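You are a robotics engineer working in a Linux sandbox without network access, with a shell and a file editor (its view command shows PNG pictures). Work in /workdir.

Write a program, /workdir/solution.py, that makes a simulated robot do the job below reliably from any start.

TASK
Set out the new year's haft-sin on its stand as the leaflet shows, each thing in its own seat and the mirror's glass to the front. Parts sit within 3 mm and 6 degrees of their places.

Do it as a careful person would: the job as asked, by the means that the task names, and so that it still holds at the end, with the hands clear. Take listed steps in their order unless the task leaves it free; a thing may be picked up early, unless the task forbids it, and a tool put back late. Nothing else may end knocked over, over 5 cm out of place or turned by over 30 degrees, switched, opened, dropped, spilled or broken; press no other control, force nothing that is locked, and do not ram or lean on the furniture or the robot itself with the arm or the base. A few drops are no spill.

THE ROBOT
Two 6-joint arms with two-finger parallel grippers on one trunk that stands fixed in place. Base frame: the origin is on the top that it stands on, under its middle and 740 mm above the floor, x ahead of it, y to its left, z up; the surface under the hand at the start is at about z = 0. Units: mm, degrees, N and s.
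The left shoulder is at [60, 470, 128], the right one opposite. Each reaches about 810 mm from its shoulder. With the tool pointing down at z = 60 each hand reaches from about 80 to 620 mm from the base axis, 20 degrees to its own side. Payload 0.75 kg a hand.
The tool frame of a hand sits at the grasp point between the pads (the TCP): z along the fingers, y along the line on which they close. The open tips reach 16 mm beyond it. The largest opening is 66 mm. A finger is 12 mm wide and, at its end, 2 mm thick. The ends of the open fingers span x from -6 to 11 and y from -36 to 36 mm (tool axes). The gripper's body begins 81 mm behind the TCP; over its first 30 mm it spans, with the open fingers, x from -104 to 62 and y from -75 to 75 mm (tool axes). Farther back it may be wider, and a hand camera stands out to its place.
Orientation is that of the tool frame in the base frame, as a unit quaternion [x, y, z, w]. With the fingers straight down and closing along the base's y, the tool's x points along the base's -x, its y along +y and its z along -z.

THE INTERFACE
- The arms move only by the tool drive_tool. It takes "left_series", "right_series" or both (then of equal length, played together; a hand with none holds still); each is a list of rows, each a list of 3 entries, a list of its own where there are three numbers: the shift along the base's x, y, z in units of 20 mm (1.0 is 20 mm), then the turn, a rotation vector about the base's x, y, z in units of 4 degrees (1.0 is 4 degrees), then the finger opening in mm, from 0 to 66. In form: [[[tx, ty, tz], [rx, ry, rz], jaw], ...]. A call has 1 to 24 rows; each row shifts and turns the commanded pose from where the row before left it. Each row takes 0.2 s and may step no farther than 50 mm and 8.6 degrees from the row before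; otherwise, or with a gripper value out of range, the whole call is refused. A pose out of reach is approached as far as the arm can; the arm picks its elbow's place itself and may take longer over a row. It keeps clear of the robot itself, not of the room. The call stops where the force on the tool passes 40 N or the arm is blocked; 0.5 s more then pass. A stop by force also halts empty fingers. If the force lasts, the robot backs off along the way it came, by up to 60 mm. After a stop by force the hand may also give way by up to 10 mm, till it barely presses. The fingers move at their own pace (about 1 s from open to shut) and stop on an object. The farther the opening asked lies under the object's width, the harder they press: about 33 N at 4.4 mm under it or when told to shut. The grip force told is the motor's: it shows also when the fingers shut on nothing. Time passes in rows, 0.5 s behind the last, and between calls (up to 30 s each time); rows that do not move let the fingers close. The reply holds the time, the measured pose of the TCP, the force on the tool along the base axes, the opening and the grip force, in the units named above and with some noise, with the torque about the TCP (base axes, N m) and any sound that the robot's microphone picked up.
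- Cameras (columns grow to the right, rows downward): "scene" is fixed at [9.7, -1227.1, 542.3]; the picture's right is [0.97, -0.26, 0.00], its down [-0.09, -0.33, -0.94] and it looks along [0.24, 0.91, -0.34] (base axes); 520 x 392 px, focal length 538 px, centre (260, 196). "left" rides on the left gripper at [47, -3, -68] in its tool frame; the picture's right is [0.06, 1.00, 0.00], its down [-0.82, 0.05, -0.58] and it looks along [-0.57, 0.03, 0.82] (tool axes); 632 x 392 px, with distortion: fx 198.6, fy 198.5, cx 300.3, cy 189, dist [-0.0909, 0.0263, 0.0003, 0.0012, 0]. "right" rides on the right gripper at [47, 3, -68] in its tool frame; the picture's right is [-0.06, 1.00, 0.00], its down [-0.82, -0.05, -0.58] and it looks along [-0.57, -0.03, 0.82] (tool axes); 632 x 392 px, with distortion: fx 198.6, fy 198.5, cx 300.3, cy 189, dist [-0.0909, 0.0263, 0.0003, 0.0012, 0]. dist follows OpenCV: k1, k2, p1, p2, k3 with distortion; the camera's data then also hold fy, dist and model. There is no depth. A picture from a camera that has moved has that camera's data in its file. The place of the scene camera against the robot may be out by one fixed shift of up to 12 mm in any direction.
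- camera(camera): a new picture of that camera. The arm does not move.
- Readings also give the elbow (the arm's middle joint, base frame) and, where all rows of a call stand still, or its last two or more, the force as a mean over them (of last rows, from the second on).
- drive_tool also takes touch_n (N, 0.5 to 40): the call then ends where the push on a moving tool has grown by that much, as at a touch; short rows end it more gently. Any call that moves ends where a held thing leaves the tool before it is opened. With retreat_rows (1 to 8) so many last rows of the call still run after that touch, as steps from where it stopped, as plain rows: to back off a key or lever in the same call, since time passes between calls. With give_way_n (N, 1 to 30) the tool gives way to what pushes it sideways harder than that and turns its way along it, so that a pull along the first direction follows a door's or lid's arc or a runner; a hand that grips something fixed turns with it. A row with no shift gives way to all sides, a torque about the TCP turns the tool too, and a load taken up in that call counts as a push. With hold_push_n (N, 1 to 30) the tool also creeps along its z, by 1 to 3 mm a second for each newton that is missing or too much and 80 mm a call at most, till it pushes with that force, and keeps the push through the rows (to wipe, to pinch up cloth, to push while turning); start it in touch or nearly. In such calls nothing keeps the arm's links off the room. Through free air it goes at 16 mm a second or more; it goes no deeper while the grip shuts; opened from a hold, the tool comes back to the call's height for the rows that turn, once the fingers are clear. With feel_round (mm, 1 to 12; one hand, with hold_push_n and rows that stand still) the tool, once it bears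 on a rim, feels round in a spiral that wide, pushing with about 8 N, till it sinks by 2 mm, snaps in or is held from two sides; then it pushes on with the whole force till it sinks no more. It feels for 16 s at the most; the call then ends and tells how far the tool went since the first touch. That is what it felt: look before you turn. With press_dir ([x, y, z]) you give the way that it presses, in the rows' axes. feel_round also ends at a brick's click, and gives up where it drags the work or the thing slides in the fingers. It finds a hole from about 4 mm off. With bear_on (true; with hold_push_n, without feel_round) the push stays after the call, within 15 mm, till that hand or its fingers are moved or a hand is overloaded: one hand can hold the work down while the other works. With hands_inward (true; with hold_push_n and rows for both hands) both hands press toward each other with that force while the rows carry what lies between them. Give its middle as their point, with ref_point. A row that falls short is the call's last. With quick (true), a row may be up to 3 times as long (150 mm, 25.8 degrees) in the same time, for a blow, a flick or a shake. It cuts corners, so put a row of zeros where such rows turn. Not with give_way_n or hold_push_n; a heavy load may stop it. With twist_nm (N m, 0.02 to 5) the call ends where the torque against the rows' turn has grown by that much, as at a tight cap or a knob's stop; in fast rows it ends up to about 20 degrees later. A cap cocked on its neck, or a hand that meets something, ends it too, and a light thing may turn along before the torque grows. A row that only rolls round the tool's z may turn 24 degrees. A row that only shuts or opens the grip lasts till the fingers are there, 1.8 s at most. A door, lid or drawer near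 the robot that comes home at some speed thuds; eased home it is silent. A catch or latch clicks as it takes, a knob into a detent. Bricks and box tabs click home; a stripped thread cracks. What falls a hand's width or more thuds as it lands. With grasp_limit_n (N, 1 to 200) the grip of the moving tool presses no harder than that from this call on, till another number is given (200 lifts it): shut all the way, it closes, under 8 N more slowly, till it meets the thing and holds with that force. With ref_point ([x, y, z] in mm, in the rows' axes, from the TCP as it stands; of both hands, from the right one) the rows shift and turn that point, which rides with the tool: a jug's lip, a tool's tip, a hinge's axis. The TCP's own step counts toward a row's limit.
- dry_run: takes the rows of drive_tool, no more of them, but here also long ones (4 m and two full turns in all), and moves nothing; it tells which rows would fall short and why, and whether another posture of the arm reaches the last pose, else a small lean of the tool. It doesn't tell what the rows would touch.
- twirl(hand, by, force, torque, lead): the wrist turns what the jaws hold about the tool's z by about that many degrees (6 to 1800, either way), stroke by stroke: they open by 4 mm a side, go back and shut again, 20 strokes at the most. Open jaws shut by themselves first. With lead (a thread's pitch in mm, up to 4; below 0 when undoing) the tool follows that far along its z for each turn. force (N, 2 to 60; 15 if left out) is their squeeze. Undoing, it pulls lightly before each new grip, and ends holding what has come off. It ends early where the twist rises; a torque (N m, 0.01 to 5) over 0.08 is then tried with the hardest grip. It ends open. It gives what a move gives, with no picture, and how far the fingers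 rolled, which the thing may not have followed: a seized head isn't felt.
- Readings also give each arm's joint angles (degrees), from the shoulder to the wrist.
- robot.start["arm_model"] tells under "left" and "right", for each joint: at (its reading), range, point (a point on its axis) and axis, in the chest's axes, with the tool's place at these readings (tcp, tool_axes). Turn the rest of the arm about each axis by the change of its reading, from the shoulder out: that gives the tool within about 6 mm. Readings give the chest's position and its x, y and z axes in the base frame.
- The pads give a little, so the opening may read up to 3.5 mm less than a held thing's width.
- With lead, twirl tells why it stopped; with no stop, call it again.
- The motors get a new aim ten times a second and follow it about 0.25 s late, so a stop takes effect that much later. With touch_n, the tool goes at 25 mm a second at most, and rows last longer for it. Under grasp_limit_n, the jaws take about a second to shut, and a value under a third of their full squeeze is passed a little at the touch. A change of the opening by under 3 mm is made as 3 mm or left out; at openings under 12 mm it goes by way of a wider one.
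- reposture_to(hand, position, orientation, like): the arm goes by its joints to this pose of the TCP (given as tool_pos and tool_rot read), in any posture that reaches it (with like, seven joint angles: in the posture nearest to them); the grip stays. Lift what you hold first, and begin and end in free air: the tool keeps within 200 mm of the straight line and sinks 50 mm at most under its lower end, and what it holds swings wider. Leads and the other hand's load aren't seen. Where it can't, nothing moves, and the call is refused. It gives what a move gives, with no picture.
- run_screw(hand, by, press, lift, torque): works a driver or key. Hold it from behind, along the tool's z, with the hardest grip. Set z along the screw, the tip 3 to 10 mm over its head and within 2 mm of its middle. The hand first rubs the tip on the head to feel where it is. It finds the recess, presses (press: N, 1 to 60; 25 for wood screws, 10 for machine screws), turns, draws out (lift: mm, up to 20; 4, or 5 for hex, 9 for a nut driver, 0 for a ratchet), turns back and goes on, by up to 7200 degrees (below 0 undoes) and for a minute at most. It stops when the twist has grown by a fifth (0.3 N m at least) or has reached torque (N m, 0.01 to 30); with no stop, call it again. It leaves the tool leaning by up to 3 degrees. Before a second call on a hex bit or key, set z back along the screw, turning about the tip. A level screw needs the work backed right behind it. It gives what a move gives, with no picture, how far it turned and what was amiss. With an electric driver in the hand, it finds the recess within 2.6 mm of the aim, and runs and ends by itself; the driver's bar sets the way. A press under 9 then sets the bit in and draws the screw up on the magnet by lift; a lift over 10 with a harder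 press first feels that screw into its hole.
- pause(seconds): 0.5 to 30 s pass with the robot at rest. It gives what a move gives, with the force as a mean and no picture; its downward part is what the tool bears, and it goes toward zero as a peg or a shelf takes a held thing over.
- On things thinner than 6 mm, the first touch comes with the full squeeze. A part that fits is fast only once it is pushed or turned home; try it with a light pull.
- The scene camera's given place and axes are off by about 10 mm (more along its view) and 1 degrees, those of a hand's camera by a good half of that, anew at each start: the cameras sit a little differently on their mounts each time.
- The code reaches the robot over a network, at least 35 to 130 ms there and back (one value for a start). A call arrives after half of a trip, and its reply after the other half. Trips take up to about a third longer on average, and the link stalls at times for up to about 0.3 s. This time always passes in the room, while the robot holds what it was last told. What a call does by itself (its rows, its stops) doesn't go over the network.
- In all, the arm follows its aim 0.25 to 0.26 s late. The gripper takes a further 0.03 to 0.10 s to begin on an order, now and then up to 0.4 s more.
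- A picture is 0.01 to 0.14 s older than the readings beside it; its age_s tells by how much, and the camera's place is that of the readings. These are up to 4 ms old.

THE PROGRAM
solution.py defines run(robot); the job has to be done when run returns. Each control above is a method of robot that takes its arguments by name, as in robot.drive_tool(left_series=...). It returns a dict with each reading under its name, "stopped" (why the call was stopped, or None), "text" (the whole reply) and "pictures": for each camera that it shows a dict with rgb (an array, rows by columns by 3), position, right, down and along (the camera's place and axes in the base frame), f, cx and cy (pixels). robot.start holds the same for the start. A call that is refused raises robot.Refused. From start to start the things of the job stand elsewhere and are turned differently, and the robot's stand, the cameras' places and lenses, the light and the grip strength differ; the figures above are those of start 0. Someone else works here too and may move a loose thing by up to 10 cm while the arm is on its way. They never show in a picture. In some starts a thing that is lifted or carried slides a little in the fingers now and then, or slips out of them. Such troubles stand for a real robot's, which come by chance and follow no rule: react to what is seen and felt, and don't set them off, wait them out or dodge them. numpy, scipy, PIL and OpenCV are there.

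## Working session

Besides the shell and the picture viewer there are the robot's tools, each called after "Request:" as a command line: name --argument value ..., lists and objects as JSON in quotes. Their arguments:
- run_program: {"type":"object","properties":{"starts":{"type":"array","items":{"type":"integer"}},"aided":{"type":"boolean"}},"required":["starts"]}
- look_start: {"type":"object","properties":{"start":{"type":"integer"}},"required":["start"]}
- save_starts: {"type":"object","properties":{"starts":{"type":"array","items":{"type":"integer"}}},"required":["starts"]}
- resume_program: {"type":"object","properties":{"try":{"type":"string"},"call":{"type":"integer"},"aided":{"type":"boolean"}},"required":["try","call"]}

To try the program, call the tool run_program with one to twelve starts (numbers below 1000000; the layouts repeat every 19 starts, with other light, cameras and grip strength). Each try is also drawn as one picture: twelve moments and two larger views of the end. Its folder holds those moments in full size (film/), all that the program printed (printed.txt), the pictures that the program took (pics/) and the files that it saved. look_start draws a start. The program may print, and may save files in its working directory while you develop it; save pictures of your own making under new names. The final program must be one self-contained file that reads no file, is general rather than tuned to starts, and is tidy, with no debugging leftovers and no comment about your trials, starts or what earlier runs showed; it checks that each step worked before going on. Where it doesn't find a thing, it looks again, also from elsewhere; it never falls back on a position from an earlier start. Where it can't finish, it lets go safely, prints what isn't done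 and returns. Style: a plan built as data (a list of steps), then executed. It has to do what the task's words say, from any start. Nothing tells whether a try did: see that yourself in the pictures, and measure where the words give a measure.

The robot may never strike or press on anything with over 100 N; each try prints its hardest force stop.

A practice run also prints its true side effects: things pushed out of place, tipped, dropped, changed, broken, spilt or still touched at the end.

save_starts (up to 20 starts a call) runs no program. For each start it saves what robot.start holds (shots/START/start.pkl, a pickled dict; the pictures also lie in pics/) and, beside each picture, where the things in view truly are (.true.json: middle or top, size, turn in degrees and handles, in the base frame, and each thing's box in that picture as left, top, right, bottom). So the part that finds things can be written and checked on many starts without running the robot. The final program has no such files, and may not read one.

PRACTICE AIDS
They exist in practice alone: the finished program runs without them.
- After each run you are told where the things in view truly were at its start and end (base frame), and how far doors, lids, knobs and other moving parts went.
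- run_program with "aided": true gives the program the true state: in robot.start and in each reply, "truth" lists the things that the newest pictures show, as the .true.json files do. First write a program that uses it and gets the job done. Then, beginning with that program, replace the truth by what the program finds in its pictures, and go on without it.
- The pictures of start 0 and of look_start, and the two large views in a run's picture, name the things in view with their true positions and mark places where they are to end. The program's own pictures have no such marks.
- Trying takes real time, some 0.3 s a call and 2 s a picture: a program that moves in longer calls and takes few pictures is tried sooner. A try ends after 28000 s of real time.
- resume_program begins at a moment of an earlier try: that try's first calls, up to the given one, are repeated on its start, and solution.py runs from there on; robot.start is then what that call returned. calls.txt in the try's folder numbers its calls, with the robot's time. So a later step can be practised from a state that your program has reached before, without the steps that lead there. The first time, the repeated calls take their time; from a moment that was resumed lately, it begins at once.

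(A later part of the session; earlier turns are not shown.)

```bash
cd /workdir; cat src/h_hand.py
```

```text
# ------------------------------------------------------------------ handling

class Moved(Trouble):
    """A thing isn't where the hand went to take it."""


@dataclass
class Seat:
    """Where a thing is to stand."""
    pose: np.ndarray
    depth: float = 0    # how far its foot is then under a rim
    snug: bool = False  # whether that rim fits the foot closely
    base: Thing = None  # the thing that it stands in

    @property
    def hidden(self):
        """Up to what height the seat hides a thing, and through how wide a mouth that part shows."""
        return self.depth + 2, 23 if self.base and not self.snug else 0

    @property
    def play(self):
        """How far off its place a thing may be let go, where the seat doesn't guide it."""
        return 1.6 if self.depth else 8


LEANS = np.arange(-20, 56, 5)
TOPPLED_LEANS = np.r_[-140:-20:10, 30:141:10]
SPINS = frame(rotation=turn(Z, np.arange(0, 360, 10)))


def grips(kind, seat):
    """The ways to take a thing from a seat, as its poses in the tool's axes, and what each costs."""
    toppled = Thing(kind, seat.pose).toppled
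    leans = TOPPLED_LEANS if toppled else LEANS
    ways = list(itertools.product([0] if kind.round else [90, -90], leans, [kind.hold]))
    ways += [(0, lean, hold) for lean in leans for hold in kind.holds if 60 <= abs(lean) <= 120]
    heading, lean, hold = np.array(ways).T
    tools = frame(np.outer(hold, Z), pointing(heading, lean)) @ frame(-PINCH)
    rise = drop_for(inverse(tools), seat)
    return inverse(shifted(tools, np.outer(rise, Z))), (lean / 18) ** 2 * (not toppled) + (kind.hold - hold) / 10 + rise


def drop_for(grip, seat):
    """How far above its seat a thing is let go, so that the fingertips stay over the rim."""
    z, x0, x1, _, _ = FINGERTIP[0]
    tips = carry(inverse(grip), [(x0, 0, z), (x1, 0, z)])
    return (seat.depth + 1.5 - tips[..., 2].min(-1)).clip(0)


def upright(pose, pivot=ORIGIN):
    return nudged(pose, np.r_[ORIGIN, to_rotvec(righting(pose[:3, 2]))], pivot)


def settled(thing):
    """A thing's pose, upright unless it was seen to lean clearly."""
    leaning = angle_between(thing.pose[:3, 2], Z) > 5
    return thing.pose if leaning else upright(thing.pose, Z * thing.kind.hold)


def turned_like(seat, pose, kind):
    """The seat's pose for a thing, with a round one keeping the way that it is turned."""
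    if not kind.round:
        return seat
    return frame(seat[:3, 3], righting(pose[:3, 2], seat[:3, 2]) @ pose[:3, :3])


def hover(thing, tool):
    """How far above a pose that grips a thing the open hand is clear of it."""
    return thing.heights.max() - carry(tool, PINCH)[2] + 32


def stances(arm, kind, pose, grip, obstacles):
    """For each grip, the best tool pose that holds a thing at a pose, and what it costs."""
    tools = pose[..., None, :, :] @ (SPINS if kind.round else SPINS[:1]) @ inverse(grip)[:, None]
    cost = np.maximum(strain(arm, tools), strain(arm, shifted(tools, Z * 45)) - 2)
    near = cost < 25
    if near.any():
        balls = body_balls(arm, arm.joints_for(tools[near]), min(kind.width + 12, OPEN), loaded=False)
        gap = gaps(*balls, obstacles)
        cost[near] += np.where(gap.min(0) > 1, (((14 - gap) / 5).clip(0) ** 2).sum(0), np.inf)
    cost[~near] = np.inf
    return tools[np.arange(len(grip)), cost.argmin(1)], cost.min(1)


class Handler(Workplace):
    """Picks things up and puts them down, going by the hands' cameras."""

    def __init__(self, robot):
        super().__init__(robot)
        self.lost = []

    def whereabouts(self, thing):
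        """The seat that a thing is now in; that may be down in another thing."""
        for other in self.things:
            x, y, z = thing.place - other.place
            if np.hypot(x, y) < 12 and z > 5 and not thing.toppled:
                return Seat(settled(thing), other.heights.max() - thing.place[2], base=other)
        return Seat(settled(thing))

    def stances_at(self, arm, thing, seat, grip):
        poses = shifted(seat.pose, np.outer(drop_for(grip, seat), Z))
        floor = min(TRAY_TOP, Thing(thing.kind, seat.pose).heights.min() - 1.5)
        return stances(arm, thing.kind, poses, grip, self.clutter(thing, seat.base, floor=floor))

    def stance(self, arm, thing, seat, grip):
        tools, cost = self.stances_at(arm, thing, seat, grip[None])
        note('  stance',cost,arm.joints_for(tools[0])) #D
        if np.isinf(cost[0]):
            raise NoWay(f"the {arm.side} hand has no room for the {thing.kind.name}")
        return tools[0]

    def look_by_stand(self, arm):
        """Takes a picture, and corrects the arm's pose by where it shows the stand."""
        arm.correction = np.eye(4)
        view = arm.look()
        fit = fit_edges([self.unhidden(view)], STAND, self.stand, [3, 3, 3, 0.5, 0.5, 0.5], (5, 4, 3, 2, 2))
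        note('  drift',fit.share,fit.hits,offset(fit.pose,self.stand)) #D
        if fit.share > 0.5:
            arm.correction = self.stand @ inverse(fit.pose)
        return arm.locate(view)

    def watch(self, view, thing, search, edge_on=False):
        """Measures a loose thing anew; it is a Trouble if it isn't there."""
        kind, looks = thing.kind, [self.unhidden(view, thing)]
        if thing.toppled and search > 5:
            self.spot(thing, [view], 25)
        tilt = 4 if thing.toppled else 0.3
        if edge_on:
            fit = measure(looks, kind, settled(thing), [8, 0.05, 0.05, 0.01, 0.3, 1], [search, 0, 0, 0, 0, 1.5])
        else:
            fit = measure(looks, kind, settled(thing), [8, 8, 2, tilt, tilt, 4], [search, search, 3, 0, 0, 0])
            fit = surest(fit, measure(looks, kind, fit.pose, [4] * 6, [1.5, 1.5, 0, 5, 5, 0]))
        if thing.toppled or edge_on:
            colours = area_score(looks, kind, fit.pose)
        else:
            colours = resemblance(looks, kind.signs, fit.pose[None])[0]
        note('  watch',kind.name,fit.share,fit.hits,colours,offset(fit.pose,thing.pose,Z*kind.hold),fit.pose[:3,3],truth(kind,fit.pose)) #D
        there = fit.hits >= 20 and fit.share > (0.4 if colours > 0.3 else 0.65)
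        if not there or fit.share < 0.72 and kind.round:
            if self.spot(thing, [view], 100):
                there &= length(offset(thing.pose, fit.pose, Z * kind.hold)[:2]) < 5
            elif not there:
                self.lost.append(thing)
        if not there:
            raise Moved(f"the {kind.name} isn't where it was")
        thing.pose = fit.pose

    def watch_neighbours(self, view, thing):
        """Finds the things round one that have been moved since they were seen."""
        for other in self.things:
            if other is not thing and length(other.place - thing.place) < 160 and not self.on_stand(other.place):
                look = self.unhidden(view, other)
                if clearness(*look, other.middle) > 0.002 and resemblance([look], other.kind.signs, other.pose[None]) < 0.1:
                    note('  neighbour',other.kind.name,other.place,truth(other.kind,other.pose)) #D
                    self.spot(other, [view])

    def watch_load(self, arm, views, hidden=(-np.inf,)):
        """Measures how a thing lies in the hand, where it may have slid; a flat one takes a second camera."""
        thing, kind, tool = arm.load, arm.load.kind, arm.tool
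        thing.pose = tool @ arm.grip
        if not kind.round and len(views) == 1:
            return
        looks = [(copy.copy(view), self.unhidden(view, thing)[1]) for view in views]
        for view, _ in looks:
            view.pose = inverse(tool) @ view.pose
        fit = measure(looks, kind, arm.first_grip, [1.5, 0.7, 1.5, 0.6, 0.8, 0.6], [3, 0, 3, 0, 0, 0], hidden)
        slid = measure(looks, kind, arm.grip, [6, 1, 6, 4, 8, 2], [8, 0, 8, 5, 12, 0], hidden)
        note('  load',fit.share,fit.hits,'%.0f/%.0f'%(fit.merit,slid.merit),offset(surest(fit,slid).pose,arm.grip,Z*kind.hold),carry(surest(fit,slid).pose,Z*kind.hold),truth(kind,tool@fit.pose)) #D
        if surest(fit, slid) is slid and slid.share > 0.6:
            fit, arm.first_grip = slid, slid.pose
        if fit.share > 0.3:
            arm.grip, thing.pose = fit.pose, tool @ fit.pose
        elif hidden[0] < 0:
            raise Trouble(f"the {kind.name} can't be made out in the {arm.side} hand")

    def face(self, arm, target):
        """Brings an empty hand to where it sees a point from the front; tells whether it got there."""
        arm.jaw = OPEN
        poses, cost = viewpoints(arm, target, (160, 190, 220, 260), self.obstacles(arm), ahead=26, room=28)
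        sight = target - carry(poses, arm.mount[:3, 3])
        distance = length(sight, axis=1)
        cost += 12 * length(sight / distance[:, None] - (0.8, 0, -0.6), axis=1) + distance / 40
        for pose in poses[np.argsort(cost)[:3]]:
            with suppress(NoWay):
                self.travel(arm, pose)
                return True
        return False

    def pick(self, arm, thing, grip):
        kind = thing.kind
        self.park(self.other(arm))
        arm.correction = np.eye(4)
        if not kind.round and self.face(arm, thing.middle):
            self.watch(arm.look(), thing, 10)
        arm.jaw = min(kind.width + (13 if thing.toppled else 22), OPEN)
        tool = self.stance(arm, thing, self.whereabouts(thing), grip)
        self.travel(arm, shifted(tool, Z * hover(thing, tool)))
        for rise, search in ((hover(thing, tool) - 18, 10), (0, 3)):
            view = arm.look()
            self.watch(view, thing, search, edge_on=not kind.round)
            if rise:
                self.watch_neighbours(view, thing)
                self.stance(arm, thing, self.whereabouts(thing), grip)
            tool = turned_like(settled(thing), tool @ grip, kind) @ inverse(grip)
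            if length(offset(tool, arm.tool)[3:]) > 16:
                raise Moved(f"the {kind.name} lies otherwise than it seemed")
            for _ in range(3):
                arm.glide(shifted(tool, Z * rise))
                miss = offset(shifted(tool, Z * rise), arm.tool, PINCH)
                note('  glide',miss) #D
                if length(miss[:2]) < 1.6 and abs(miss[2]) < 1.8 + rise / 6:
                    break
        if thing.home is None or kind.stands and not self.on_stand(thing.place):
            thing.home = settled(thing)
        arm.set_jaw(0, grasp_limit_n=kind.squeeze)
        note('  shut',arm.opening,Rec.last[arm.side+'_finger_force']) #D
        if not -9 < arm.opening - kind.width < 4:
            self.lost.append(thing)
            raise Trouble(f"the {kind.name} wasn't gripped")
        arm.load, arm.grip, arm.clamped = thing, inverse(arm.tool) @ thing.pose, arm.opening
        arm.grip[1, 3] -= carry(arm.grip, Z * kind.hold)[1]
        arm.first_grip = arm.grip
        arm.glide(shifted(arm.tool, Z * 38), pace=6)
        self.watch_load(arm, [arm.look()])

    def sight(self, arm, watchers, seat, hidden=(-np.inf,)):
        """Measures the load and its seat in the same pictures; returns the pose that the load is to have."""
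        by_stand = self.on_stand(seat.pose[:3, 3])
        views = [self.look_by_stand(each) if by_stand else each.look() for each in watchers]
        self.watch_load(arm, views, hidden)
        goal, base = seat.pose, seat.base
        if base:
            looks = [self.unhidden(view, base) for view in views]
            fit = measure(looks, base.kind, base.pose, [1, 1, 0.3, 0.2, 0.2, 1], [0] * 6, [SEAT_DEPTH])
            note('  base',fit.share,fit.hits,offset(fit.pose,base.pose)) #D
            goal = upright(fit.pose @ inverse(base.pose) @ goal)
        return turned_like(goal, arm.load.pose, arm.load.kind)

    def aim(self, arm, watchers, seat):
        """Brings the load's foot just above its seat; returns the height that it is to come down to."""
        for rounds in range(3):
            goal = shifted(self.sight(arm, watchers, seat), Z * drop_for(arm.grip, seat))
            entry, foot = shifted(goal, Z * (seat.depth - 2) * seat.snug), arm.grip[:3, 3]
            miss = entry[:2, 3] - arm.landing(arm.joints, foot, entry[2, 3])
            note('  aim',miss,'up',arm.load.place[2]-entry[2,3],'tilt',angle_between(arm.load.pose[:3,2],goal[:3,2]),'drop',drop_for(arm.grip,seat)) #D
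            if rounds and length(miss) < 0.3 * seat.play + 0.2 * rounds:
                break
            arm.line_up(entry @ inverse(arm.grip), foot, 9, 0.3 * seat.play)
        return goal[2, 3]

    def press_home(self, arm, watchers, seat, bottom):
        """Lowers the load till it is stopped; tells whether it is then down in its seat."""
        foot, drop, rim = arm.grip[:3, 3], drop_for(arm.grip, seat), bottom + seat.depth
        caught = seat.snug and arm.lower(foot, rim - 6.5) > rim - 3
        if not caught:
            height = arm.lower(foot, bottom if drop else bottom - 3)
            if height > bottom + 1.2:
                height = arm.lower(foot, bottom if drop else height - 5)
            caught = seat.snug and height > bottom + 3.5
        if caught:
            note('  caught',arm.load.place[2]-bottom) #D
            arm.feel_round()
        height = arm.load.place[2]
        miss = carry(inverse(self.sight(arm, watchers, seat, seat.hidden)), arm.load.place) - Z * drop
        note('  down',height-bottom,'seen',miss,'tilt',angle_between(arm.load.pose[:3,2],Z)) #D
        return miss[2] < 3.5 and length(miss[:2]) < (5 if seat.snug else seat.play)

    def put(self, arm, seat):
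        """Sets the load into a seat and lets go; returns the arms whose cameras are on it."""
        thing, kind = arm.load, arm.load.kind
        above = seat.depth + 24 - drop_for(arm.grip, seat)
        self.travel(arm, shifted(self.stance(arm, thing, seat, arm.grip), Z * above))
        watchers = [arm]
        if not kind.round and self.face(self.other(arm), seat.pose[:3, 3] + Z * 60):
            watchers.append(self.other(arm))
        for _ in range(4):
            bottom = self.aim(arm, watchers, seat)
            if self.press_home(arm, watchers, seat, bottom):
                break
            arm.glide(shifted(arm.tool, Z * (bottom + seat.depth * seat.snug + 12 - thing.place[2])), free=False)
            arm.anchor()
        else:
            raise Trouble(f"the {kind.name} doesn't go into its seat")
        self.let_go(arm)
        thing.pose = turned_like(seat.pose, thing.pose, kind)
        return watchers

    def let_go(self, arm):
        """Takes the pressure off, opens the fingers and lifts the hand clear."""
        thing, arm.load = arm.load, None
        arm.steer(arm.joints, still=1)
        arm.set_jaw(thing.kind.width + 10)
        arm.glide(shifted(arm.tool, Z * hover(thing, arm.tool)))

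    def unload(self, arm):
        """Lowers the load till it touches something, and lets go."""
        with suppress(Trouble):
            arm.send([shifted(arm.command, -Z * (arm.load.heights.min() + 6))], touch_n=8)
        self.let_go(arm)

    def sits(self, views, thing, seat):
        """Whether these views show a thing in its seat."""
        kind, looks = thing.kind, [self.unhidden(view, thing) for view in views]
        guess = turned_like(seat.pose, thing.pose, kind)
        fit = measure(looks, kind, guess, [1, 1, 0.7, 0.7, 0.7, 3], [1.5, 1.5, 0, 0, 0, 0], seat.hidden)
        free = measure(looks, kind, guess, [5, 5, 5, 8, 8, 3], [3, 3, 5, 5, 5, 0], seat.hidden)
        note('  check',fit.share,fit.hits,'%.0f/%.0f'%(fit.merit,free.merit),offset(fit.pose,guess,Z*kind.height/2),offset(free.pose,guess,Z*kind.height/2),truth(kind,fit.pose)) #D
        fit = surest(fit, free)
        miss = offset(fit.pose, turned_like(seat.pose, fit.pose, kind), Z * kind.height / 2)
        if fit.share < 0.4 or fit.hits < 12:
            return False
        thing.pose = fit.pose
        return length(miss[:2]) < (2.7 if seat.snug else 2.1) and abs(miss[2]) < 3.2 and length(miss[3:]) < 4.5

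    def check(self, watchers, thing, seat):
        """Whether a thing sits in its seat; in doubt, it is looked at from other places too."""
        views = [self.look_by_stand(arm) for arm in watchers]
        if views and self.sits(views, thing, seat):
            return True
        for arm in itertools.islice(self.visit(seat.pose[:3, 3] + Z * thing.kind.height / 2, (130, 160, 200), 2), 2):
            views.append(self.look_by_stand(arm))
            if self.sits(views, thing, seat):
                return True
        return False
```

```bash
cd /workdir; cat src/i_job.py; cat dev/lib.py
```

```text
# ------------------------------------------------------------------- the job

@dataclass(eq=False)
class Step:
    """One thing to set out, on the stand or in what an earlier step has set there."""
    name: str
    kind: Kind
    place: tuple      # of its foot
    depth: float      # how far that is under the seat's rim
    snug: bool = True
    base: str = None


def in_board(name, kind, x, y):
    return Step(name, kind, (x, y, BOARD_TOP - SEAT_DEPTH), SEAT_DEPTH)


PLAN = [
    Step("left candlestick", STICK, (BACK_ROW, STICK_Y, STEP_TOP - SEAT_DEPTH), SEAT_DEPTH),
    Step("right candlestick", STICK, (BACK_ROW, -STICK_Y, STEP_TOP - SEAT_DEPTH), SEAT_DEPTH),
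    Step("left candle", CANDLE, (0, 0, 51.5), 15, base="left candlestick"),
    Step("right candle", CANDLE, (0, 0, 51.5), 15, base="right candlestick"),
    Step("mirror", MIRROR, (BACK_ROW, 0, STEP_TOP - 13.5), 13.5),
    in_board("oleaster bowl", OLEASTER_BOWL, MIDDLE_ROW, -76),
    in_board("sprout bowl", SPROUT_BOWL, MIDDLE_ROW, 0),
    in_board("pudding bowl", PUDDING_BOWL, MIDDLE_ROW, 76),
    Step("blue egg", BLUE_EGG, (0, -CUP_Y, 29), 10.5, snug=False),
    Step("red egg", RED_EGG, (0, CUP_Y, 29), 10.5, snug=False),
    in_board("purple bowl", PURPLE_BOWL, FRONT_ROW, -114),
    in_board("coin bowl", COIN_BOWL, FRONT_ROW, -38),
    in_board("yellow bowl", YELLOW_BOWL, FRONT_ROW, 38),
    in_board("sumac bowl", SUMAC_BOWL, FRONT_ROW, 114),
    Step("garlic", GARLIC, (0, 0, 11.5), 22.7, snug=False, base="purple bowl"),
    Step("apple", APPLE, (0, 0, 11.5), 22.7, snug=False, base="yellow bowl"),
]
STEPS = {step.name: step for step in PLAN}

ROUNDS = 3                        # through the plan, while something is left to do
TURNS = 3                         # for a step in a round, as its thing may have to make room for another
ATTEMPTS = 9                      # to move one thing, each with a new grip
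RELAY = ((70, 180), (-130, 131))  # where one arm may set a thing down for the other
RELAY_COST = 7.0


class Job(Handler):
    """Works through the plan, and gets over what goes wrong."""

    def __init__(self, robot):
        super().__init__(robot)
        self.done = {}     # the things that sit in their seats, by the names of the steps
        self.shunned = []  # (thing, arm, grip) that came to nothing

    def seat(self, step):
        """A step's seat; a loose one is midway between where the plan and its base have it."""
        base = self.done.get(step.base)
        pose = (self.seat(STEPS[step.base]).pose if step.base else self.stand) @ frame(step.place)
        if base:
            pose = shifted(pose, (carry(base.pose, step.place) - pose[:3, 3]) * (1 if step.snug else 0.5))
        return Seat(pose, step.depth, step.snug, base)

    def thing_for(self, step):
        """The nearest thing of a step's kind that isn't set out yet."""
        if step.kind in self.missing():
            self.search_table()
        loose = [t for t in self.things if t.kind is step.kind and t not in self.done.values()]
        place = self.seat(step).pose[:3, 3]
        return min(loose, key=lambda thing: length(thing.place - place), default=None)

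    def free_spots(self, thing, room, count):
        """The roomiest places between the arms, with at least some room round them."""
        places = grid(*RELAY, 22)
        spare = clearance(places[:, None] + Z * 10, room, self.clutter(thing)[1:])
        order = np.argsort(abs(places[:, 1]) / 10 - spare.clip(0, 40))
        return places[order[spare[order] > 6][:count]]

    def stops(self, thing):
        """Where a thing can be stood for a while."""
        if thing.kind.stands:
            return [Seat(frame(place)) for place in self.free_spots(thing, thing.kind.radius, 5)]
        return [Seat(thing.home, 15, True)] if thing.home is not None and thing.home[2, 2] > 0.99 else []

    def beds(self, thing, tilt):
        """Ways to lay a thing down on its side."""
        kind = thing.kind
        return [Seat(shifted(kind.resting(turn(Z, heading) @ turn(Y, tilt)), place))
                for place in self.free_spots(thing, max(kind.radius, kind.height / 2), 1)
                for heading in range(0, 360, 45)]

    def choose(self, thing, seat, direct):
        """(arm, grip, where to) for the best way to bring a thing to, or toward, its seat; or None."""
        here = self.whereabouts(thing)

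        def costs(where, start=here):
            grip, price = grips(thing.kind, start)
            return np.array([self.stances_at(arm, thing, where, grip)[1] + price / 2 for arm in self.arms])

        def cheapest(start, ends):
            return min((costs(start, start) + costs(end, start)).min() for end in ends)

        take, stops, grip = costs(here), self.stops(thing), grips(thing.kind, here)[0]
        for failed, arm, held in self.shunned:
            take[self.arms.index(arm)] += 5 * (failed is thing) * (length(offset(grip, held)[:, 3:], axis=1) < 12)
        ways = [(take + costs(seat), seat)] if direct and not (thing.toppled and thing.kind.stands) else []
        if all(cost.min() > RELAY_COST for cost, _ in ways) and (thing.toppled or thing.kind.stands):
            ways += [(take + costs(stop) + RELAY_COST + cheapest(stop, [seat]), stop) for stop in stops]
        if all(cost.min() > 3 * RELAY_COST for cost, _ in ways) and thing.toppled:
            ends = stops[:2] if thing.kind.stands else stops + [seat]
            ways += [(take + costs(bed) + 3 * RELAY_COST + cheapest(bed, ends), bed)
                     for bed in self.beds(thing, min(angle_between(thing.pose[:3, 2], Z), 92)) if ends]
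        cost, target = min(ways, key=lambda way: way[0].min(), default=(np.array(np.inf), None))
        if np.isinf(cost.min()):
            return None
        side, number = np.unravel_index(cost.argmin(), cost.shape)
        note('choose',thing.kind.name,self.arms[side].side,cost.min(),'direct',target is seat,'lean',angle_between(grip[number][:3,2],-Z),target.pose[:3,3],target.pose[:3,2]) #D
        return self.arms[side], grip[number], target

    def move(self, thing, arm, grip, target):
        """Moves a thing with one grip; returns the arms whose cameras are then on it."""
        try:
            self.pick(arm, thing, grip)
            return self.put(arm, target)
        except Trouble as trouble:
            if not isinstance(trouble, Moved) and not arm.slipped:
                self.shunned.append((thing, arm, grip))
            raise

    def set_back(self, arm):
        """Sets the load down where it came from, or wherever else it can."""
        thing = arm.load
        homes = [Seat(thing.home)] if thing.kind.stands and thing.home[2, 2] > 0.99 else []
        for seat in homes + self.stops(thing) + self.beds(thing, 90):
            try:
                self.put(arm, seat)
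                return
            except NoWay:
                continue
            except Trouble:
                if not arm.load or arm.slipped or length((thing.middle - seat.pose[:3, 3])[:2]) > 50:
                    raise
                self.lost.append(thing)
                self.unload(arm)
                return
        raise Trouble(f"there is no place to set the {thing.kind.name} down")

    def recover(self):
        """Frees both hands after a Trouble, and looks for what has been lost."""
        for arm in self.arms:
            if arm.slipped:
                self.lost.append(arm.load)
                arm.load = None
            if not arm.load and arm.jaw == 0:
                arm.set_jaw(arm.opening + 12)
            if clearance(*body_balls(arm, arm.joints[None], arm.opening), self.obstacles(arm)) < 12:
                arm.glide(shifted(arm.tool, Z * 35), pace=6, free=False)
            if arm.load:
                self.set_back(arm)
        while self.lost:
            self.find_again(self.lost.pop())

    def make_room(self, thing, seat):
        """Takes a neighbour of a thing to a free spot, a loose one if that will do; tells whether one has gone."""
        def helps(others):
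            trial = copy.copy(self)
            trial.things = [t for t in self.things if t not in others]
            return bool(trial.choose(thing, seat, direct=True))

        def bother(other):
            return length(other.middle - thing.middle) + 40 * (other in done.values()) - 100 * helps([other])

        done = self.done
        fixed = [thing, seat.base] + [self.seat(STEPS[name]).base for name in done]
        near = [t for t in self.things if t.kind.stands and t not in fixed and length(t.middle - thing.middle) < 110]
        for other in sorted(near, key=bother) if helps(near) else []:
            place, self.done = other.middle, {name: t for name, t in done.items() if t is not other}
            self.perform(next(step for step in PLAN[::-1] if step.kind is other.kind), direct=False)
            if length(other.middle - place) > 10:
                return True
        self.done = done
        return False

    def fell_home(self, step):
        """Whether a step's thing, lost over its seat and seen nowhere else, has fallen into that seat."""
        seat = self.seat(step)
        for thing in self.vanished:
            near = length((thing.place - seat.pose[:3, 3])[:2]) < 60
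            if thing.kind is step.kind and near and self.check([], thing, seat):
                self.vanished.remove(thing)
                self.things.append(thing)
                self.done[step.name] = thing
                return True
        return False

    def perform(self, step, direct=True):
        """Brings a step's thing to its seat, or else only to a free spot."""
        note('STEP',step.name,direct) #D
        troubled = False
        for _ in range(ATTEMPTS):
            try:
                if troubled:
                    self.recover()
                    if self.fell_home(step):
                        return
                troubled, thing, seat = False, self.thing_for(step), self.seat(step)
                way = thing and self.choose(thing, seat, direct)
                if thing and not way and direct and self.make_room(thing, seat):
                    continue
                if not way:
                    note('TROUBLE','no way' if thing else 'not found') #D
                    print(f"{step.name}: " + ("neither hand has room for it" if thing else "it isn't to be seen"))
                    return
                watchers = self.move(thing, *way)
                if way[-1] is seat:
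                    if not self.check(watchers, thing, seat):
                        raise Trouble(f"the {thing.kind.name} doesn't sit right")
                    self.done[step.name] = thing
                if step.name in self.done or not direct:
                    return
            except Trouble as trouble:
                note('TROUBLE',trouble) #D
                print(f"{step.name}: {trouble}")
                troubled = True
        with suppress(Trouble):
            self.recover()

    def behind_stand(self, step):
        """Whether the candles and the mirror, once set out, would bar the way to a step's thing."""
        places = [carry(inverse(self.stand), t.place) for t in self.things if t.kind is step.kind]
        return step.kind.stands and step.kind is not STICK and any(x > 108 and abs(y) < 190 for x, y, _ in places)

    def review(self):
        """Looks at all that is set out once more, and strikes off what doesn't sit."""
        note('STEP','review') #D
        views = [self.look_by_stand(arm) for arm in self.visit(carry(self.stand, Z * 40), (220, 260), 2)]
        for name, thing in list(self.done.items()):
            seat, pose = self.seat(STEPS[name]), thing.pose
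            if not self.sits(views, thing, seat):
                thing.pose = pose
                if not self.check([], thing, seat):
                    note('STRUCK',name) #D
                    del self.done[name]

    def is_due(self, step):
        return step.name not in self.done and step.base in (None, *self.done)

    def work(self):
        self.survey()
        for step in filter(self.behind_stand, PLAN):
            self.perform(step, direct=False)
        for _ in range(ROUNDS):
            turns = dict.fromkeys(PLAN, TURNS)
            while step := next((step for step in PLAN if turns[step] and self.is_due(step)), None):
                self.perform(step)
                turns[step] = turns[step] - 1 if step.name in self.done else 0
                if any(arm.load for arm in self.arms):
                    raise Trouble("a hand can't be freed")
            self.review()
            if len(self.done) == len(PLAN):
                return

    def finish(self):
        """Lets go of what is still held, as low as can be, and takes the hands away."""
        for arm in self.arms:
            with suppress(Trouble):
                if arm.load:
                    self.unload(arm)
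        for arm in self.arms * 2:
            with suppress(Trouble):
                self.park(arm)


def run(robot):
    job = Job(robot)
    try:
        job.work()
    except (Trouble, robot.Refused) as trouble:
        print(f"Giving up: {trouble}")
    job.finish()
    left = [step.name for step in PLAN if step.name not in job.done]
    print("Not done: " + ", ".join(left) if left else "The haft-sin is set out.")
import glob,pickle,warnings,numpy as np
for f in sorted(glob.glob('/workdir/src/[a-z]_*.py')): exec(compile(open(f).read(),f,'exec'),globals())
from vw import sheet,load
from replay import Player,End
def note(*a):
    if LOUD[0]: print(*[("%.2f"%x if isinstance(x,(float,np.floating)) else x) for x in a])
LOUD=[True]
np.set_printoptions(precision=2,suppress=True,linewidth=200)
def mkview(l):
    v=View(l['pic'],None,l['o'][l['side']+'_opening']); p,R,tp,tR=l['cam']; v.pose=frame(p,R); v.tool=frame(tp,tR); return v
def show(view,items=(),box=None,sc=2,gam=1,free=None):
    im=(255*np.clip(view.tones@inverse(TONES)*.8,0,1)**gam).astype(np.uint8)
    x0,y0,x1,y1=(0,0,*view.size) if box is None else [int(a) for a in box]
    im=cv2.warpAffine(im,np.array([[sc,0,-x0*sc],[0,sc,-y0*sc]],float),(int((x1-x0)*sc),int((y1-y0)*sc)),flags=cv2.INTER_CUBIC)
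    for k,(shape,pose) in enumerate(items):
        P,n,pc=view.outline(shape,pose,view.inside if free is None else free)
        for u in view.project(carry(pose,P)) if len(P) else []:
            a=np.rint((u-[x0,y0])*sc).astype(int)
            if 0<=a[0]<im.shape[1] and 0<=a[1]<im.shape[0]: im[a[1]:a[1]+(2 if sc>1.5 else 1),a[0]:a[0]+(2 if sc>1.5 else 1)]=(0,255,0) if pc[0].colour not in('green','teal') else (255,0,255)
    return im
def around(view,P,half_mm):
    c=view.project(np.array(P,float)); h=half_mm*198/max(20,carry(inverse(view.pose),np.array(P,float))[2]); return [c[0]-h,c[1]-h,c[0]+h,c[1]+h],h
def shapefit(make,par,obs,spread,iters=(4,3,3,2,2,2),fixed=(),psig=3.):
    """obs: dicts with looks, pose; make(par,ob)->shape.  Refines par and the poses together."""
    par=dict(par); keys=[k for k in par if k not in fixed]; p0=dict(par)
    for ob in obs: ob.setdefault('anchor',ob['pose'].copy())
    def dist(view,shape,pose,idx,pts):
        flat=[p for s in shape for p in [s]+s.decals]; H={id(p):px for p,px,_ in view.hulls(shape,pose)}; out=np.zeros(len(pts))
        for i in np.unique(idx):
            px=H.get(id(flat[i]))
            if px is None: continue
            s=np.roll(px,-1,0)-px; L=length(s,axis=1); g=L>1e-6; n=s[g,::-1]*[1,-1]/L[g,None]
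            out[idx==i]=(pts[idx==i]@n.T-(px[g]*n).sum(1)).max(1)
        return out
    for reach in iters:
        Hs=np.eye(len(keys))/psig**2; bs=np.array([(p0[k]-par[k]) for k in keys])/psig**2; errs=[]
        for ob in obs:
            sh=make(par,ob); flat=[p for s in sh for p in [s]+s.decals]; M=[]
            for view,free in ob['looks']:
                P,n,pc=view.outline(sh,ob['pose'],free)
                if not len(P): continue
                px=view.project(carry(ob['pose'],P)); d,st=view.edges(px,n,np.array([p.dark for p in pc]),reach)
                M.append((view,np.array([flat.index(p) for p in pc]),px+n*d[:,None],np.minimum(st/.12,1)))
            ob['sol']=None
            if not M: continue
            f=lambda s,T:np.concatenate([dist(v,s,T,i,p) for v,i,p,w in M])
            e=f(sh,ob['pose']); W=np.concatenate([m[3] for m in M])/(1+(e/(.3*reach))**2)**2; errs.append(e); ob['share']=(abs(e)<.9).mean()
            J=np.stack([(f(sh,nudged(ob['pose'],d*.05))-e)/.05 for d in np.eye(6)],1)
            Jg=np.stack([(f(make({**par,k:par[k]+.05},ob),ob['pose'])-e)/.05 for k in keys],1)
            Pr=np.diag(1/np.square(ob.get('spread',spread))); Ai=inverse(J.T@(J*W[:,None])+Pr); B=J.T@(Jg*W[:,None]); b=-J.T@(W*e)+Pr@offset(ob['anchor'],ob['pose'])
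            Hs+=Jg.T@(Jg*W[:,None])-B.T@Ai@B; bs+=-Jg.T@(W*e)-B.T@Ai@b; ob['sol']=(Ai,B,b)
        dg=np.linalg.solve(Hs,bs)
        for k,x in zip(keys,dg): par[k]+=x
        for ob in obs:
            if ob['sol']: Ai,B,b=ob['sol']; ob['pose']=nudged(ob['pose'],Ai@(b-B@dg))
    e=np.concatenate(errs); sd=np.sqrt(np.diag(inverse(Hs)))
    print('share %.2f med %.2f'%((abs(e)<.9).mean(),np.median(abs(e))),' '.join('%s=%.2f(%.1f)'%(k,par[k],s) for k,s in zip(keys,sd)))
    return par
def readlog(run):
    f=open(f'/workdir/runs/{run}/log.pkl','rb'); start=pickle.load(f); L=[]
    while True:
        try: L.append(pickle.load(f))
        except (EOFError,pickle.UnpicklingError): return start,L
def q6(o,side): return np.array(o[side+'_joint angles'])[[0,1,3,4,5,6]]
def tool_read(o,side): return frame(o[side+'_tool_pos'],Rotation.from_quat(o[side+'_tool_rot']).as_matrix())
import re,copy
class Past:
    """views of a recorded run, located with the calibration that it found"""
    def __init__(s,run):
        s.P=P=Player(run); s.arms={k:Arm(P,k) for k in ('left','right')}; s.txt=t=open(P.dir+'/dbg.txt').read()
        m=list(re.finditer(r'calibrated \[([^\]]*)\][^\n]*\n *\[\[([^\]]*)\]\s*\[([^\]]*)\]',t))[-1]; n=lambda x:np.array(x.split(),float)
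        s.stand=level_pose(*n(m[1])); s.arms['left'].flaws=n(m[2]); s.arms['right'].flaws=n(m[3]); s.states={}
        try:
            f=open(P.dir+'/state.pkl','rb')
            while True: k,v=pickle.load(f); s.states[k]=v
        except (EOFError,FileNotFoundError,pickle.UnpicklingError): pass
    def calls(s,pat): return [int(l.split('/')[0]) for l in s.txt.splitlines() if re.search(pat,l)]
    def view(s,call):
        k=call-1; n,kw,o=s.P.L[k]; assert n=='camera',n; side=kw['camera']; arm=s.arms[side]; p=o['pictures'][side]; p=dict(p,rgb=cv2.imread(p['file'])[:,:,::-1].copy())
        j=k
        while side+'_opening' not in s.P.L[j][2]: j-=1
        v=arm.locate(View(p,arm.linkage.solve(camera_pose(p)@inverse(arm.mount)),s.P.L[j][2][side+'_opening'])); v.arm=arm; v.truth=o.get('truth'); return v
    def close(s,call):
        v=s.view(call); v.pose,v.tool=v.arm.eye(),np.eye(4); return v
def nums(l,k): return np.array(re.findall(r'\[([^\]]*)\]',l)[k].split(),float)
def crop(v,items,P,half,size=300,**k):
    box,h=around(v,P,half); return show(v,items,box,size/2/h,**k)
def dump(a): pass
def truth(*a): return ''
class Rec: last={'left_finger_force':0,'right_finger_force':0}
def job_at(A,call):
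    S=A.states[call]; J=Job.__new__(Job); J.arms=list(A.arms.values()); J.stand=S['stand']; J.surveyed=True; J.holders=S.get('holders',[]); J.lost=[]; J.vanished=[]; J.shunned=[]
    J.things=[Thing(next(k for k in KINDS if k.name==n),p) for n,p in S['things']]; J.done={k:J.things[i] for k,i in S['done'].items()}
    for a,d in zip(J.arms,S['arms']): a.__dict__.update(d); a.load=None if d['load'] is None else J.things[d['load']]
    return J
```

```bash
cd /workdir; cat runs/036_start65/printed.txt; grep -n "STEP\|TROUBLE" runs/036_start65/dbg.txt | cut -c1-150; ls runs/036_start65/pics | wc -l; ls runs/036_start65/pics | tail -3
```

```text
right candlestick: right arm: the candlestick has slipped out
right candlestick: the candlestick wasn't gripped
right candlestick: the candlestick wasn't gripped
right candlestick: the candlestick wasn't gripped
right candlestick: the candlestick wasn't gripped
right candlestick: the candlestick wasn't gripped
apple: left arm: the apple has slipped out
apple: the apple lies otherwise than it seemed
apple: the apple isn't where it was
apple: the apple lies otherwise than it seemed
The haft-sin is set out.
178:78/124 STEP left candlestick True
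207:103/196 STEP right candlestick True
239:134/259 TROUBLE right arm: the candlestick has slipped out
258:153/322 TROUBLE the candlestick wasn't gripped
276:169/378 TROUBLE the candlestick wasn't gripped
293:184/431 TROUBLE the candlestick wasn't gripped
312:202/498 TROUBLE the candlestick wasn't gripped
329:218/554 TROUBLE the candlestick wasn't gripped
390:269/686 STEP left candle True
423:293/728 STEP right candle True
463:320/773 STEP mirror True
513:362/836 STEP oleaster bowl True
550:391/888 STEP sprout bowl True
580:416/936 STEP pudding bowl True
608:440/983 STEP blue egg True
659:486/1075 STEP red egg True
688:508/1113 STEP purple bowl True
728:540/1163 STEP coin bowl True
766:571/1214 STEP yellow bowl True
802:599/1254 STEP sumac bowl True
835:627/1309 STEP garlic True
865:649/1348 STEP apple True
880:661/1373 TROUBLE left arm: the apple has slipped out
893:671/1399 TROUBLE the apple lies otherwise than it seemed
906:676/1422 TROUBLE the apple isn't where it was
916:680/1441 TROUBLE the apple lies otherwise than it seemed
985:722/1516 STEP review
448
791_right.png
797_left.json
797_left.png
```

```bash
cd /workdir; ls runs/036_start59/pics | head -30; ls runs/036_start59/pics | wc -l; cat runs/036_start59/printed.txt | cut -c1-150 | head -50; cat dev/replay.py; cat dev/vw.py
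```

```text
000_left.json
000_left.png
000_right.json
000_right.png
000_scene.json
000_scene.png
002_left.json
002_left.png
004_right.json
004_right.png
009_left.json
009_left.png
012_left.json
012_left.png
014_left.json
014_left.png
017_left.json
017_left.png
019_left.json
019_left.png
022_left.json
022_left.png
024_left.json
024_left.png
027_left.json
027_left.png
029_left.json
029_left.png
033_left.json
033_left.png
1394
pudding bowl: the pudding bowl isn't where it was
pudding bowl: the pudding bowl isn't where it was
pudding bowl: it isn't to be seen
purple bowl: the purple bowl isn't where it was
garlic: the garlic isn't where it was
garlic: the garlic isn't where it was
garlic: the garlic isn't where it was
garlic: it isn't to be seen
apple: left arm: the apple has slipped out
pudding bowl: the pudding bowl isn't where it was
pudding bowl: it isn't to be seen
garlic: the garlic isn't where it was
garlic: the garlic isn't where it was
garlic: it isn't to be seen
pudding bowl: it isn't to be seen
garlic: it isn't to be seen
Not done: pudding bowl, garlic
"""replay.py RUN [script]: runs the current sources on a recorded try's replies"""
import sys,os,glob,pickle,cv2,numpy as np
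class End(BaseException): pass
class Player:
    Refused=type('Refused',(Exception,),{})
    def __init__(s,run,limit=None):
        s.dir=glob.glob(f'/workdir/runs/{run}*')[0]; f=open(s.dir+'/log.pkl','rb'); s.start=pickle.load(f); s.L=[]; s.i=0; s.limit=limit
        while True:
            try: s.L.append(pickle.load(f))
            except (EOFError,pickle.UnpicklingError): break
        s.pics=sorted(glob.glob(s.dir+'/pics/*.png'),key=lambda p:int(os.path.basename(p).split('_')[0])); s.pics=[p for p in s.pics if int(os.path.basename(p).split('_')[0])>0]; k=0
        for n,kw,o in s.L:
            for p in o.get('pictures',{}).values(): p['file']=s.pics[k] if k<len(s.pics) else None; k+=1
    def __getattr__(s,name):
        def call(**kw):
            if s.i>=len(s.L) or (s.limit and s.i>=s.limit): raise End('log ends')
            if name=='camera':
                while s.i<len(s.L)-1 and s.L[s.i][0]!='camera': s.i+=1
            n,k,o=s.L[s.i]
            if name=='drive_tool' and (n!=name or {a for a in k if 'series' in a}!={a for a in kw if 'series' in a}): return s.last
            s.i+=1
            while name=='drive_tool' and len(next(v for a,v in k.items() if 'series' in a))==24 and s.L[s.i][0]==name and len(next(v for a,v in kw.items() if 'series' in a))<24 and len(next(v for a,v in s.L[s.i][1].items() if 'series' in a))<3: n,k,o=s.L[s.i]; s.i+=1
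            if n!=name or k.get('camera')!=kw.get('camera'): raise End(f'diverged at {s.i}: {n} vs {name}')
            if name!='camera': s.last=o
            o=dict(o); o['pictures']={a:dict(p,rgb=cv2.imread(p['file'])[:,:,::-1].copy()) for a,p in o['pictures'].items()}
            return o
        return call
import cv2,numpy as np,pickle
def sheet(ims,path,cols=2,scale=1,labels=None):
    out=[]
    for i,im in enumerate(ims):
        im=np.ascontiguousarray(im)
        if im.ndim==2: im=np.dstack([im]*3)
        im=np.clip(im,0,255).astype(np.uint8)
        if scale!=1: im=cv2.resize(im,None,fx=scale,fy=scale,interpolation=cv2.INTER_CUBIC if scale>1 else cv2.INTER_AREA)
        im=im.copy()
        if labels: cv2.putText(im,str(labels[i]),(3,14),0,0.45,(255,0,255),1)
        out.append(im)
    H=max(i.shape[0] for i in out); W=max(i.shape[1] for i in out)
    out=[np.pad(i,((0,H-i.shape[0]),(0,W-i.shape[1]),(0,0))) for i in out]
    while len(out)%cols: out.append(out[0]*0)
    cv2.imwrite(path,np.vstack([np.hstack(out[i:i+cols]) for i in range(0,len(out),cols)])[:,:,::-1])
def load(run): return pickle.load(open(f'/workdir/runs/{run}/log.pkl','rb'))
```

```bash
cd /workdir; sed -n 232,335p runs/036_start65/dbg.txt | cut -c1-230
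```

```text
126/244   route right 15.77 [161.18  32.72] [ 279. -451.  261.] [ 279. -451.  261.] [158.   5. 111.] [158.   5. 111.]
129/251   watch candlestick 0.84 138 0.74 [-1.52 -0.56  0.69  0.03 -0.02  0.28] [156.5    1.47   0.69] T 156,-1,0 t0
129/251   stance [0.] [77.85 25.88 83.4  -1.71 68.4  -1.17]
130/253   glide [0.78 0.49 1.01 0.42 0.05 0.07]
131/253   watch candlestick 0.85 154 0.70 [ 0.09 -0.19  0.45  0.05 -0.03  0.12] [156.62   1.33   1.13] T 156,-1,0 t0
132/255   glide [ 0.71  0.25  1.04  0.14  0.13 -0.11]
133/257   shut 20.50 20.80
134/259 TROUBLE right arm: the candlestick has slipped out
137/264   route right 10.97 [ 26.97 161.02] [157.   7. 151.] [157.   7. 151.] [ 280. -450.  260.] [ 280. -450.  260.]
139/271   route left 22.16 [161.38  38.16] [280. 450. 261.] [280. 450. 261.] [157.   9. 163.] [157.   9. 163.]
142/278   route left 19.56 [37.87 49.18] [158.   8. 163.] [158.   8. 163.] [192. 104. 175.] [192. 104. 175.]
144/282   hunt candlestick 227 0.80 151 187.16 [117.59   5.15  19.58] [-0.99  0.1   0.01] T 117,3,-6 t89
144/282   hunt candlestick 227 0.80 151 187.16 [117.59   5.15  19.58] [-0.99  0.1   0.01] T 117,3,-6 t89
144/282   hunt candlestick 61 0.32 86 15.08 [134.81  13.83  58.24] [-0.08  0.08  0.99] T 117,3,-6 t89
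144/282 choose candlestick right 25.45 direct False lean 100.00 [112.31  25.69  16.39] [ 0.71 -0.71  0.01]
144/282   route left 91.09 [116.79 161.05] [194. 104. 175.] [194. 104. 175.] [280. 450. 260.] [280. 450. 260.]
146/305   stance [0.71] [80.67 31.56 83.11  9.78 69.1  83.08]
146/305   route right 1.00 [160.7   12.45] [ 279. -451.  261.] [ 279. -451.  261.] [ 96.   7. 105.] [96.  7. 80.]
149/312   hunt candlestick 201 0.79 125 173.63 [117.67   4.35  16.12] [-0.99  0.11  0.03] T 117,3,-6 t89
149/312   hunt candlestick 201 0.79 125 173.63 [117.67   4.35  16.12] [-0.99  0.11  0.03] T 117,3,-6 t89
149/312   watch candlestick 0.79 125 171.83 [ 0.06 -0.02 -0.15 -0.21 -0.05  0.06] [151.01   0.67  14.92] T 117,3,-6 t89
149/312   stance [0.62] [80.16 31.88 83.37 11.02 68.89 82.35]
150/318   glide [ 0.65 -0.39  0.21 -0.05  0.08 -0.01]
151/318   watch candlestick 0.78 142 237.09 [-0.45  0.09  0.84 -0.76  0.13  0.13] [150.58   0.88  15.71] T 117,3,-6 t89
152/320   glide [-0.26 -0.96 -0.33 -0.09  0.19  0.25]
153/322   shut 29.50 21.80
153/322 TROUBLE the candlestick wasn't gripped
155/326   route right 9.28 [-59.57 160.7 ] [96.  7. 64.] [ 96.   7. 105.] [ 280. -450.  260.] [ 280. -450.  260.]
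157/333   route left 10.34 [159.61  26.34] [279. 449. 259.] [279. 449. 259.] [113.  58. 203.] [113.  58. 203.]
160/340   route left 10.00 [26.   49.18] [112.  58. 202.] [112.  58. 202.] [219.  43. 175.] [219.  43. 175.]
162/345   hunt candlestick 191 0.86 137 149.38 [117.3    7.13  18.8 ] [-0.99  0.12  0.04] T 117,5,-7 t89
162/345   hunt candlestick 191 0.86 137 149.38 [117.3    7.13  18.8 ] [-0.99  0.12  0.04] T 117,5,-7 t89
162/345   hunt candlestick 191 0.86 137 149.38 [117.3    7.13  18.8 ] [-0.99  0.12  0.04] T 117,5,-7 t89
162/345 choose candlestick left 25.24 direct False lean 100.00 [112.33 -21.67  15.79] [0.71 0.71 0.04]
162/345   stance [0.53] [81.39 29.69 86.3  12.98 64.99 73.23]
162/345   route left 1.00 [131.31  15.13] [221.  44. 175.] [221.  44. 175.] [ 96.  10. 105.] [96. 10. 79.]
165/368   hunt candlestick 202 0.78 124 178.61 [117.75   7.06  18.69] [-0.99  0.12  0.04] T 117,5,-7 t89
165/368   hunt candlestick 202 0.78 124 178.61 [117.75   7.06  18.69] [-0.99  0.12  0.04] T 117,5,-7 t89
165/368   watch candlestick 0.77 123 178.61 [-0.01 -0.01  0.03 -0.07  0.03  0.03] [150.98   3.09  17.35] T 117,5,-7 t89
165/368   stance [0.53] [81.28 30.14 85.56 13.01 65.96 73.09]
166/374   glide [-0.34  0.61 -0.22 -0.2  -0.13  0.08]
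167/374   watch candlestick 0.85 155 235.56 [-0.3  -0.47  0.65 -0.16  0.12  0.01] [150.68   2.62  17.9 ] T 117,5,-7 t89
168/376   glide [-0.26 -0.83 -0.87 -0.28 -0.06  0.25]
169/378   shut 26.60 21.10
169/378 TROUBLE the candlestick wasn't gripped
171/381   route left 9.33 [-59.83  27.8 ] [96. 13. 63.] [ 96.  13. 105.] [113.  60. 203.] [113.  60. 203.]
173/387   route left 10.96 [26.96 49.18] [112.  60. 203.] [112.  60. 203.] [219.  46. 175.] [219.  46. 175.]
175/391   hunt candlestick 186 0.85 132 149.86 [118.42   8.02  18.93] [-0.99  0.11  0.04] T 118,6,-8 t89
175/391   hunt candlestick 186 0.85 132 149.86 [118.42   8.02  18.93] [-0.99  0.11  0.04] T 118,6,-8 t89
175/391   hunt candlestick 186 0.85 132 149.86 [118.42   8.02  18.93] [-0.99  0.11  0.04] T 118,6,-8 t89
175/391 choose candlestick right 27.44 direct False lean 120.00 [112.33 -21.67  15.79] [0.71 0.71 0.04]
175/391   route left 61.57 [129.84 161.05] [219.  46. 174.] [219.  46. 174.] [280. 450. 260.] [280. 450. 260.]
177/416   stance [0.85] [72.12 35.95 81.58 31.38 74.84 66.58]
177/416   route right 11.25 [161.27  27.25] [ 280. -450.  260.] [ 280. -450.  260.] [101.  10. 105.] [101.  10.  77.]
180/423   hunt candlestick 184 0.80 110 175.92 [118.16   8.07  16.9 ] [-0.99  0.11  0.05] T 118,6,-8 t89
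180/423   watch candlestick 0.80 109 175.50 [-0.09 -0.08  0.33 -0.65  0.38  0.12] [151.32   4.38  15.4 ] T 118,6,-8 t89
180/423   stance [0.86] [71.93 36.63 80.97 31.86 75.7  66.31]
181/427   glide [-0.23  0.43  0.76 -0.16  0.1  -0.13]
182/427   watch candlestick 0.82 135 236.70 [ 0.2  -0.32  0.13  1.1  -0.29 -0.02] [151.53   4.09  15.7 ] T 118,6,-8 t89
183/429   glide [-1.26 -0.1   0.2   0.23  0.23  0.08]
184/431   shut 31.70 21.30
184/431 TROUBLE the candlestick wasn't gripped
186/434   route right 9.77 [-60.52 160.71] [101.  10.  61.] [101.  10. 105.] [ 280. -450.  260.] [ 280. -450.  260.]
188/442   route left 13.01 [159.75  29.01] [279. 449. 259.] [279. 449. 259.] [113.  61. 203.] [113.  61. 203.]
191/449   route left 12.47 [28.47 49.18] [113.  60. 203.] [113.  60. 203.] [219.  47. 175.] [219.  47. 175.]
193/454   hunt candlestick 187 0.81 127 149.02 [118.3    8.1   18.43] [-0.99  0.12  0.03] T 118,6,-8 t89
193/454   hunt candlestick 187 0.82 128 148.02 [118.35   8.09  18.49] [-0.99  0.12  0.03] T 118,6,-8 t89
193/454   hunt candlestick 186 0.81 129 148.42 [118.42   8.2   18.58] [-0.99  0.12  0.03] T 118,6,-8 t89
193/454 choose candlestick right 27.51 direct False lean 120.00 [112.32 -21.68  15.79] [0.71 0.71 0.03]
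193/454   route left 61.42 [129.72 161.05] [221.  47. 174.] [221.  47. 174.] [280. 450. 260.] [280. 450. 260.]
195/476   stance [1.5] [  73.1    35.5    81.47   30.92   74.91 -111.68]
195/476   route right 1.00 [160.44  14.6 ] [ 279. -449.  261.] [ 279. -449.  261.] [ 94.  11. 105.] [94. 11. 80.]
198/487   hunt candlestick 245 0.68 78 342.31 [118.08   7.78  16.88] [-0.99  0.13  0.01] T 118,6,-8 t89
198/487   watch candlestick 0.70 78 340.66 [-0.09 -0.08 -0.1   0.04 -0.01  0.99] [151.33   4.35  16.29] T 118,6,-8 t89
198/487   hunt candlestick 244 0.71 79 342.31 [118.03   7.79  16.82] [-0.99  0.13  0.01] T 118,6,-8 t89
198/487   stance [1.64] [  73.4    35.27   82.01   30.38   73.93 -111.81]
199/494   glide [-0.59 -0.22  0.42  0.3   0.02  0.24]
200/494   watch candlestick 0.72 106 539.01 [ 0.26 -0.1   0.22 -0.54 -0.2  -0.3 ] [151.55   3.93  16.79] T 118,6,-8 t89
201/497   glide [ 0.03  0.3  -0.36 -0.05  0.07 -0.25]
202/498   shut 25.90 21.00
202/498 TROUBLE the candlestick wasn't gripped
204/502   route right 9.21 [-61.79 160.7 ] [93. 11. 64.] [ 93.  11. 105.] [ 280. -450.  260.] [ 280. -450.  260.]
206/512   route left 13.15 [160.41  29.15] [280. 449. 259.] [280. 449. 259.] [113.  61. 203.] [113.  61. 203.]
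209/519   route left 11.79 [27.79 49.18] [112.  61. 202.] [112.  61. 202.] [219.  47. 175.] [219.  47. 175.]
211/524   hunt candlestick 188 0.85 134 144.29 [119.89   7.54  19.35] [-0.99  0.13  0.03] T 120,5,-8 t89
211/524   hunt candlestick 188 0.85 134 144.29 [119.89   7.54  19.35] [-0.99  0.13  0.03] T 120,5,-8 t89
211/524   hunt candlestick 187 0.84 133 143.36 [120.     7.59  19.47] [-0.99  0.13  0.03] T 120,5,-8 t89
211/524 choose candlestick left 27.54 direct False lean 120.00 [112.32  25.68  15.79] [ 0.71 -0.71  0.03]
211/524   stance [0.73] [73.74 36.8  79.45 29.47 77.41 60.62]
211/524   route left 15.37 [130.54  31.37] [220.  48. 176.] [220.  48. 176.] [102.  10. 105.] [102.  10.  77.]
214/547   hunt candlestick 187 0.83 115 173.27 [120.18   6.87  19.11] [-0.99  0.13  0.04] T 120,5,-8 t89
214/547   watch candlestick 0.83 115 172.47 [-0.02  0.02  0.1  -0.15  0.12 -0.01] [153.33   2.48  17.6 ] T 120,5,-8 t89
214/547   stance [0.74] [73.55 37.6  78.3  29.78 78.77 60.59]
215/551   glide [-0.66  0.1   0.41 -0.22 -0.11  0.07]
216/551   watch candlestick 0.80 132 242.02 [-0.12 -0.18  0.05 -0.62  0.15  0.19] [153.23   2.47  17.59] T 120,5,-8 t89
217/553   glide [-0.34  0.04 -0.85 -0.3  -0.05  0.17]
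218/554   shut 31.70 21.20
218/554 TROUBLE the candlestick wasn't gripped
220/558   route left 9.78 [-60.27  29.39] [102.  11.  61.] [102.  11. 105.] [115.  60. 203.] [115.  60. 203.]
223/565   route left 13.73 [29.73 49.18] [115.  61. 202.] [115.  61. 202.] [221.  46. 175.] [221.  46. 175.]
225/570   hunt candlestick 186 0.82 131 145.36 [119.74   7.16  18.8 ] [-0.99  0.13  0.03] T 120,5,-8 t89
225/570   hunt candlestick 186 0.82 131 145.36 [119.74   7.16  18.8 ] [-0.99  0.13  0.03] T 120,5,-8 t89
225/570   hunt candlestick 186 0.82 131 145.36 [119.74   7.16  18.8 ] [-0.99  0.13  0.03] T 120,5,-8 t89
225/570 choose candlestick left 27.76 direct False lean 90.00 [114.   2.   0.] [0. 0. 1.]
```

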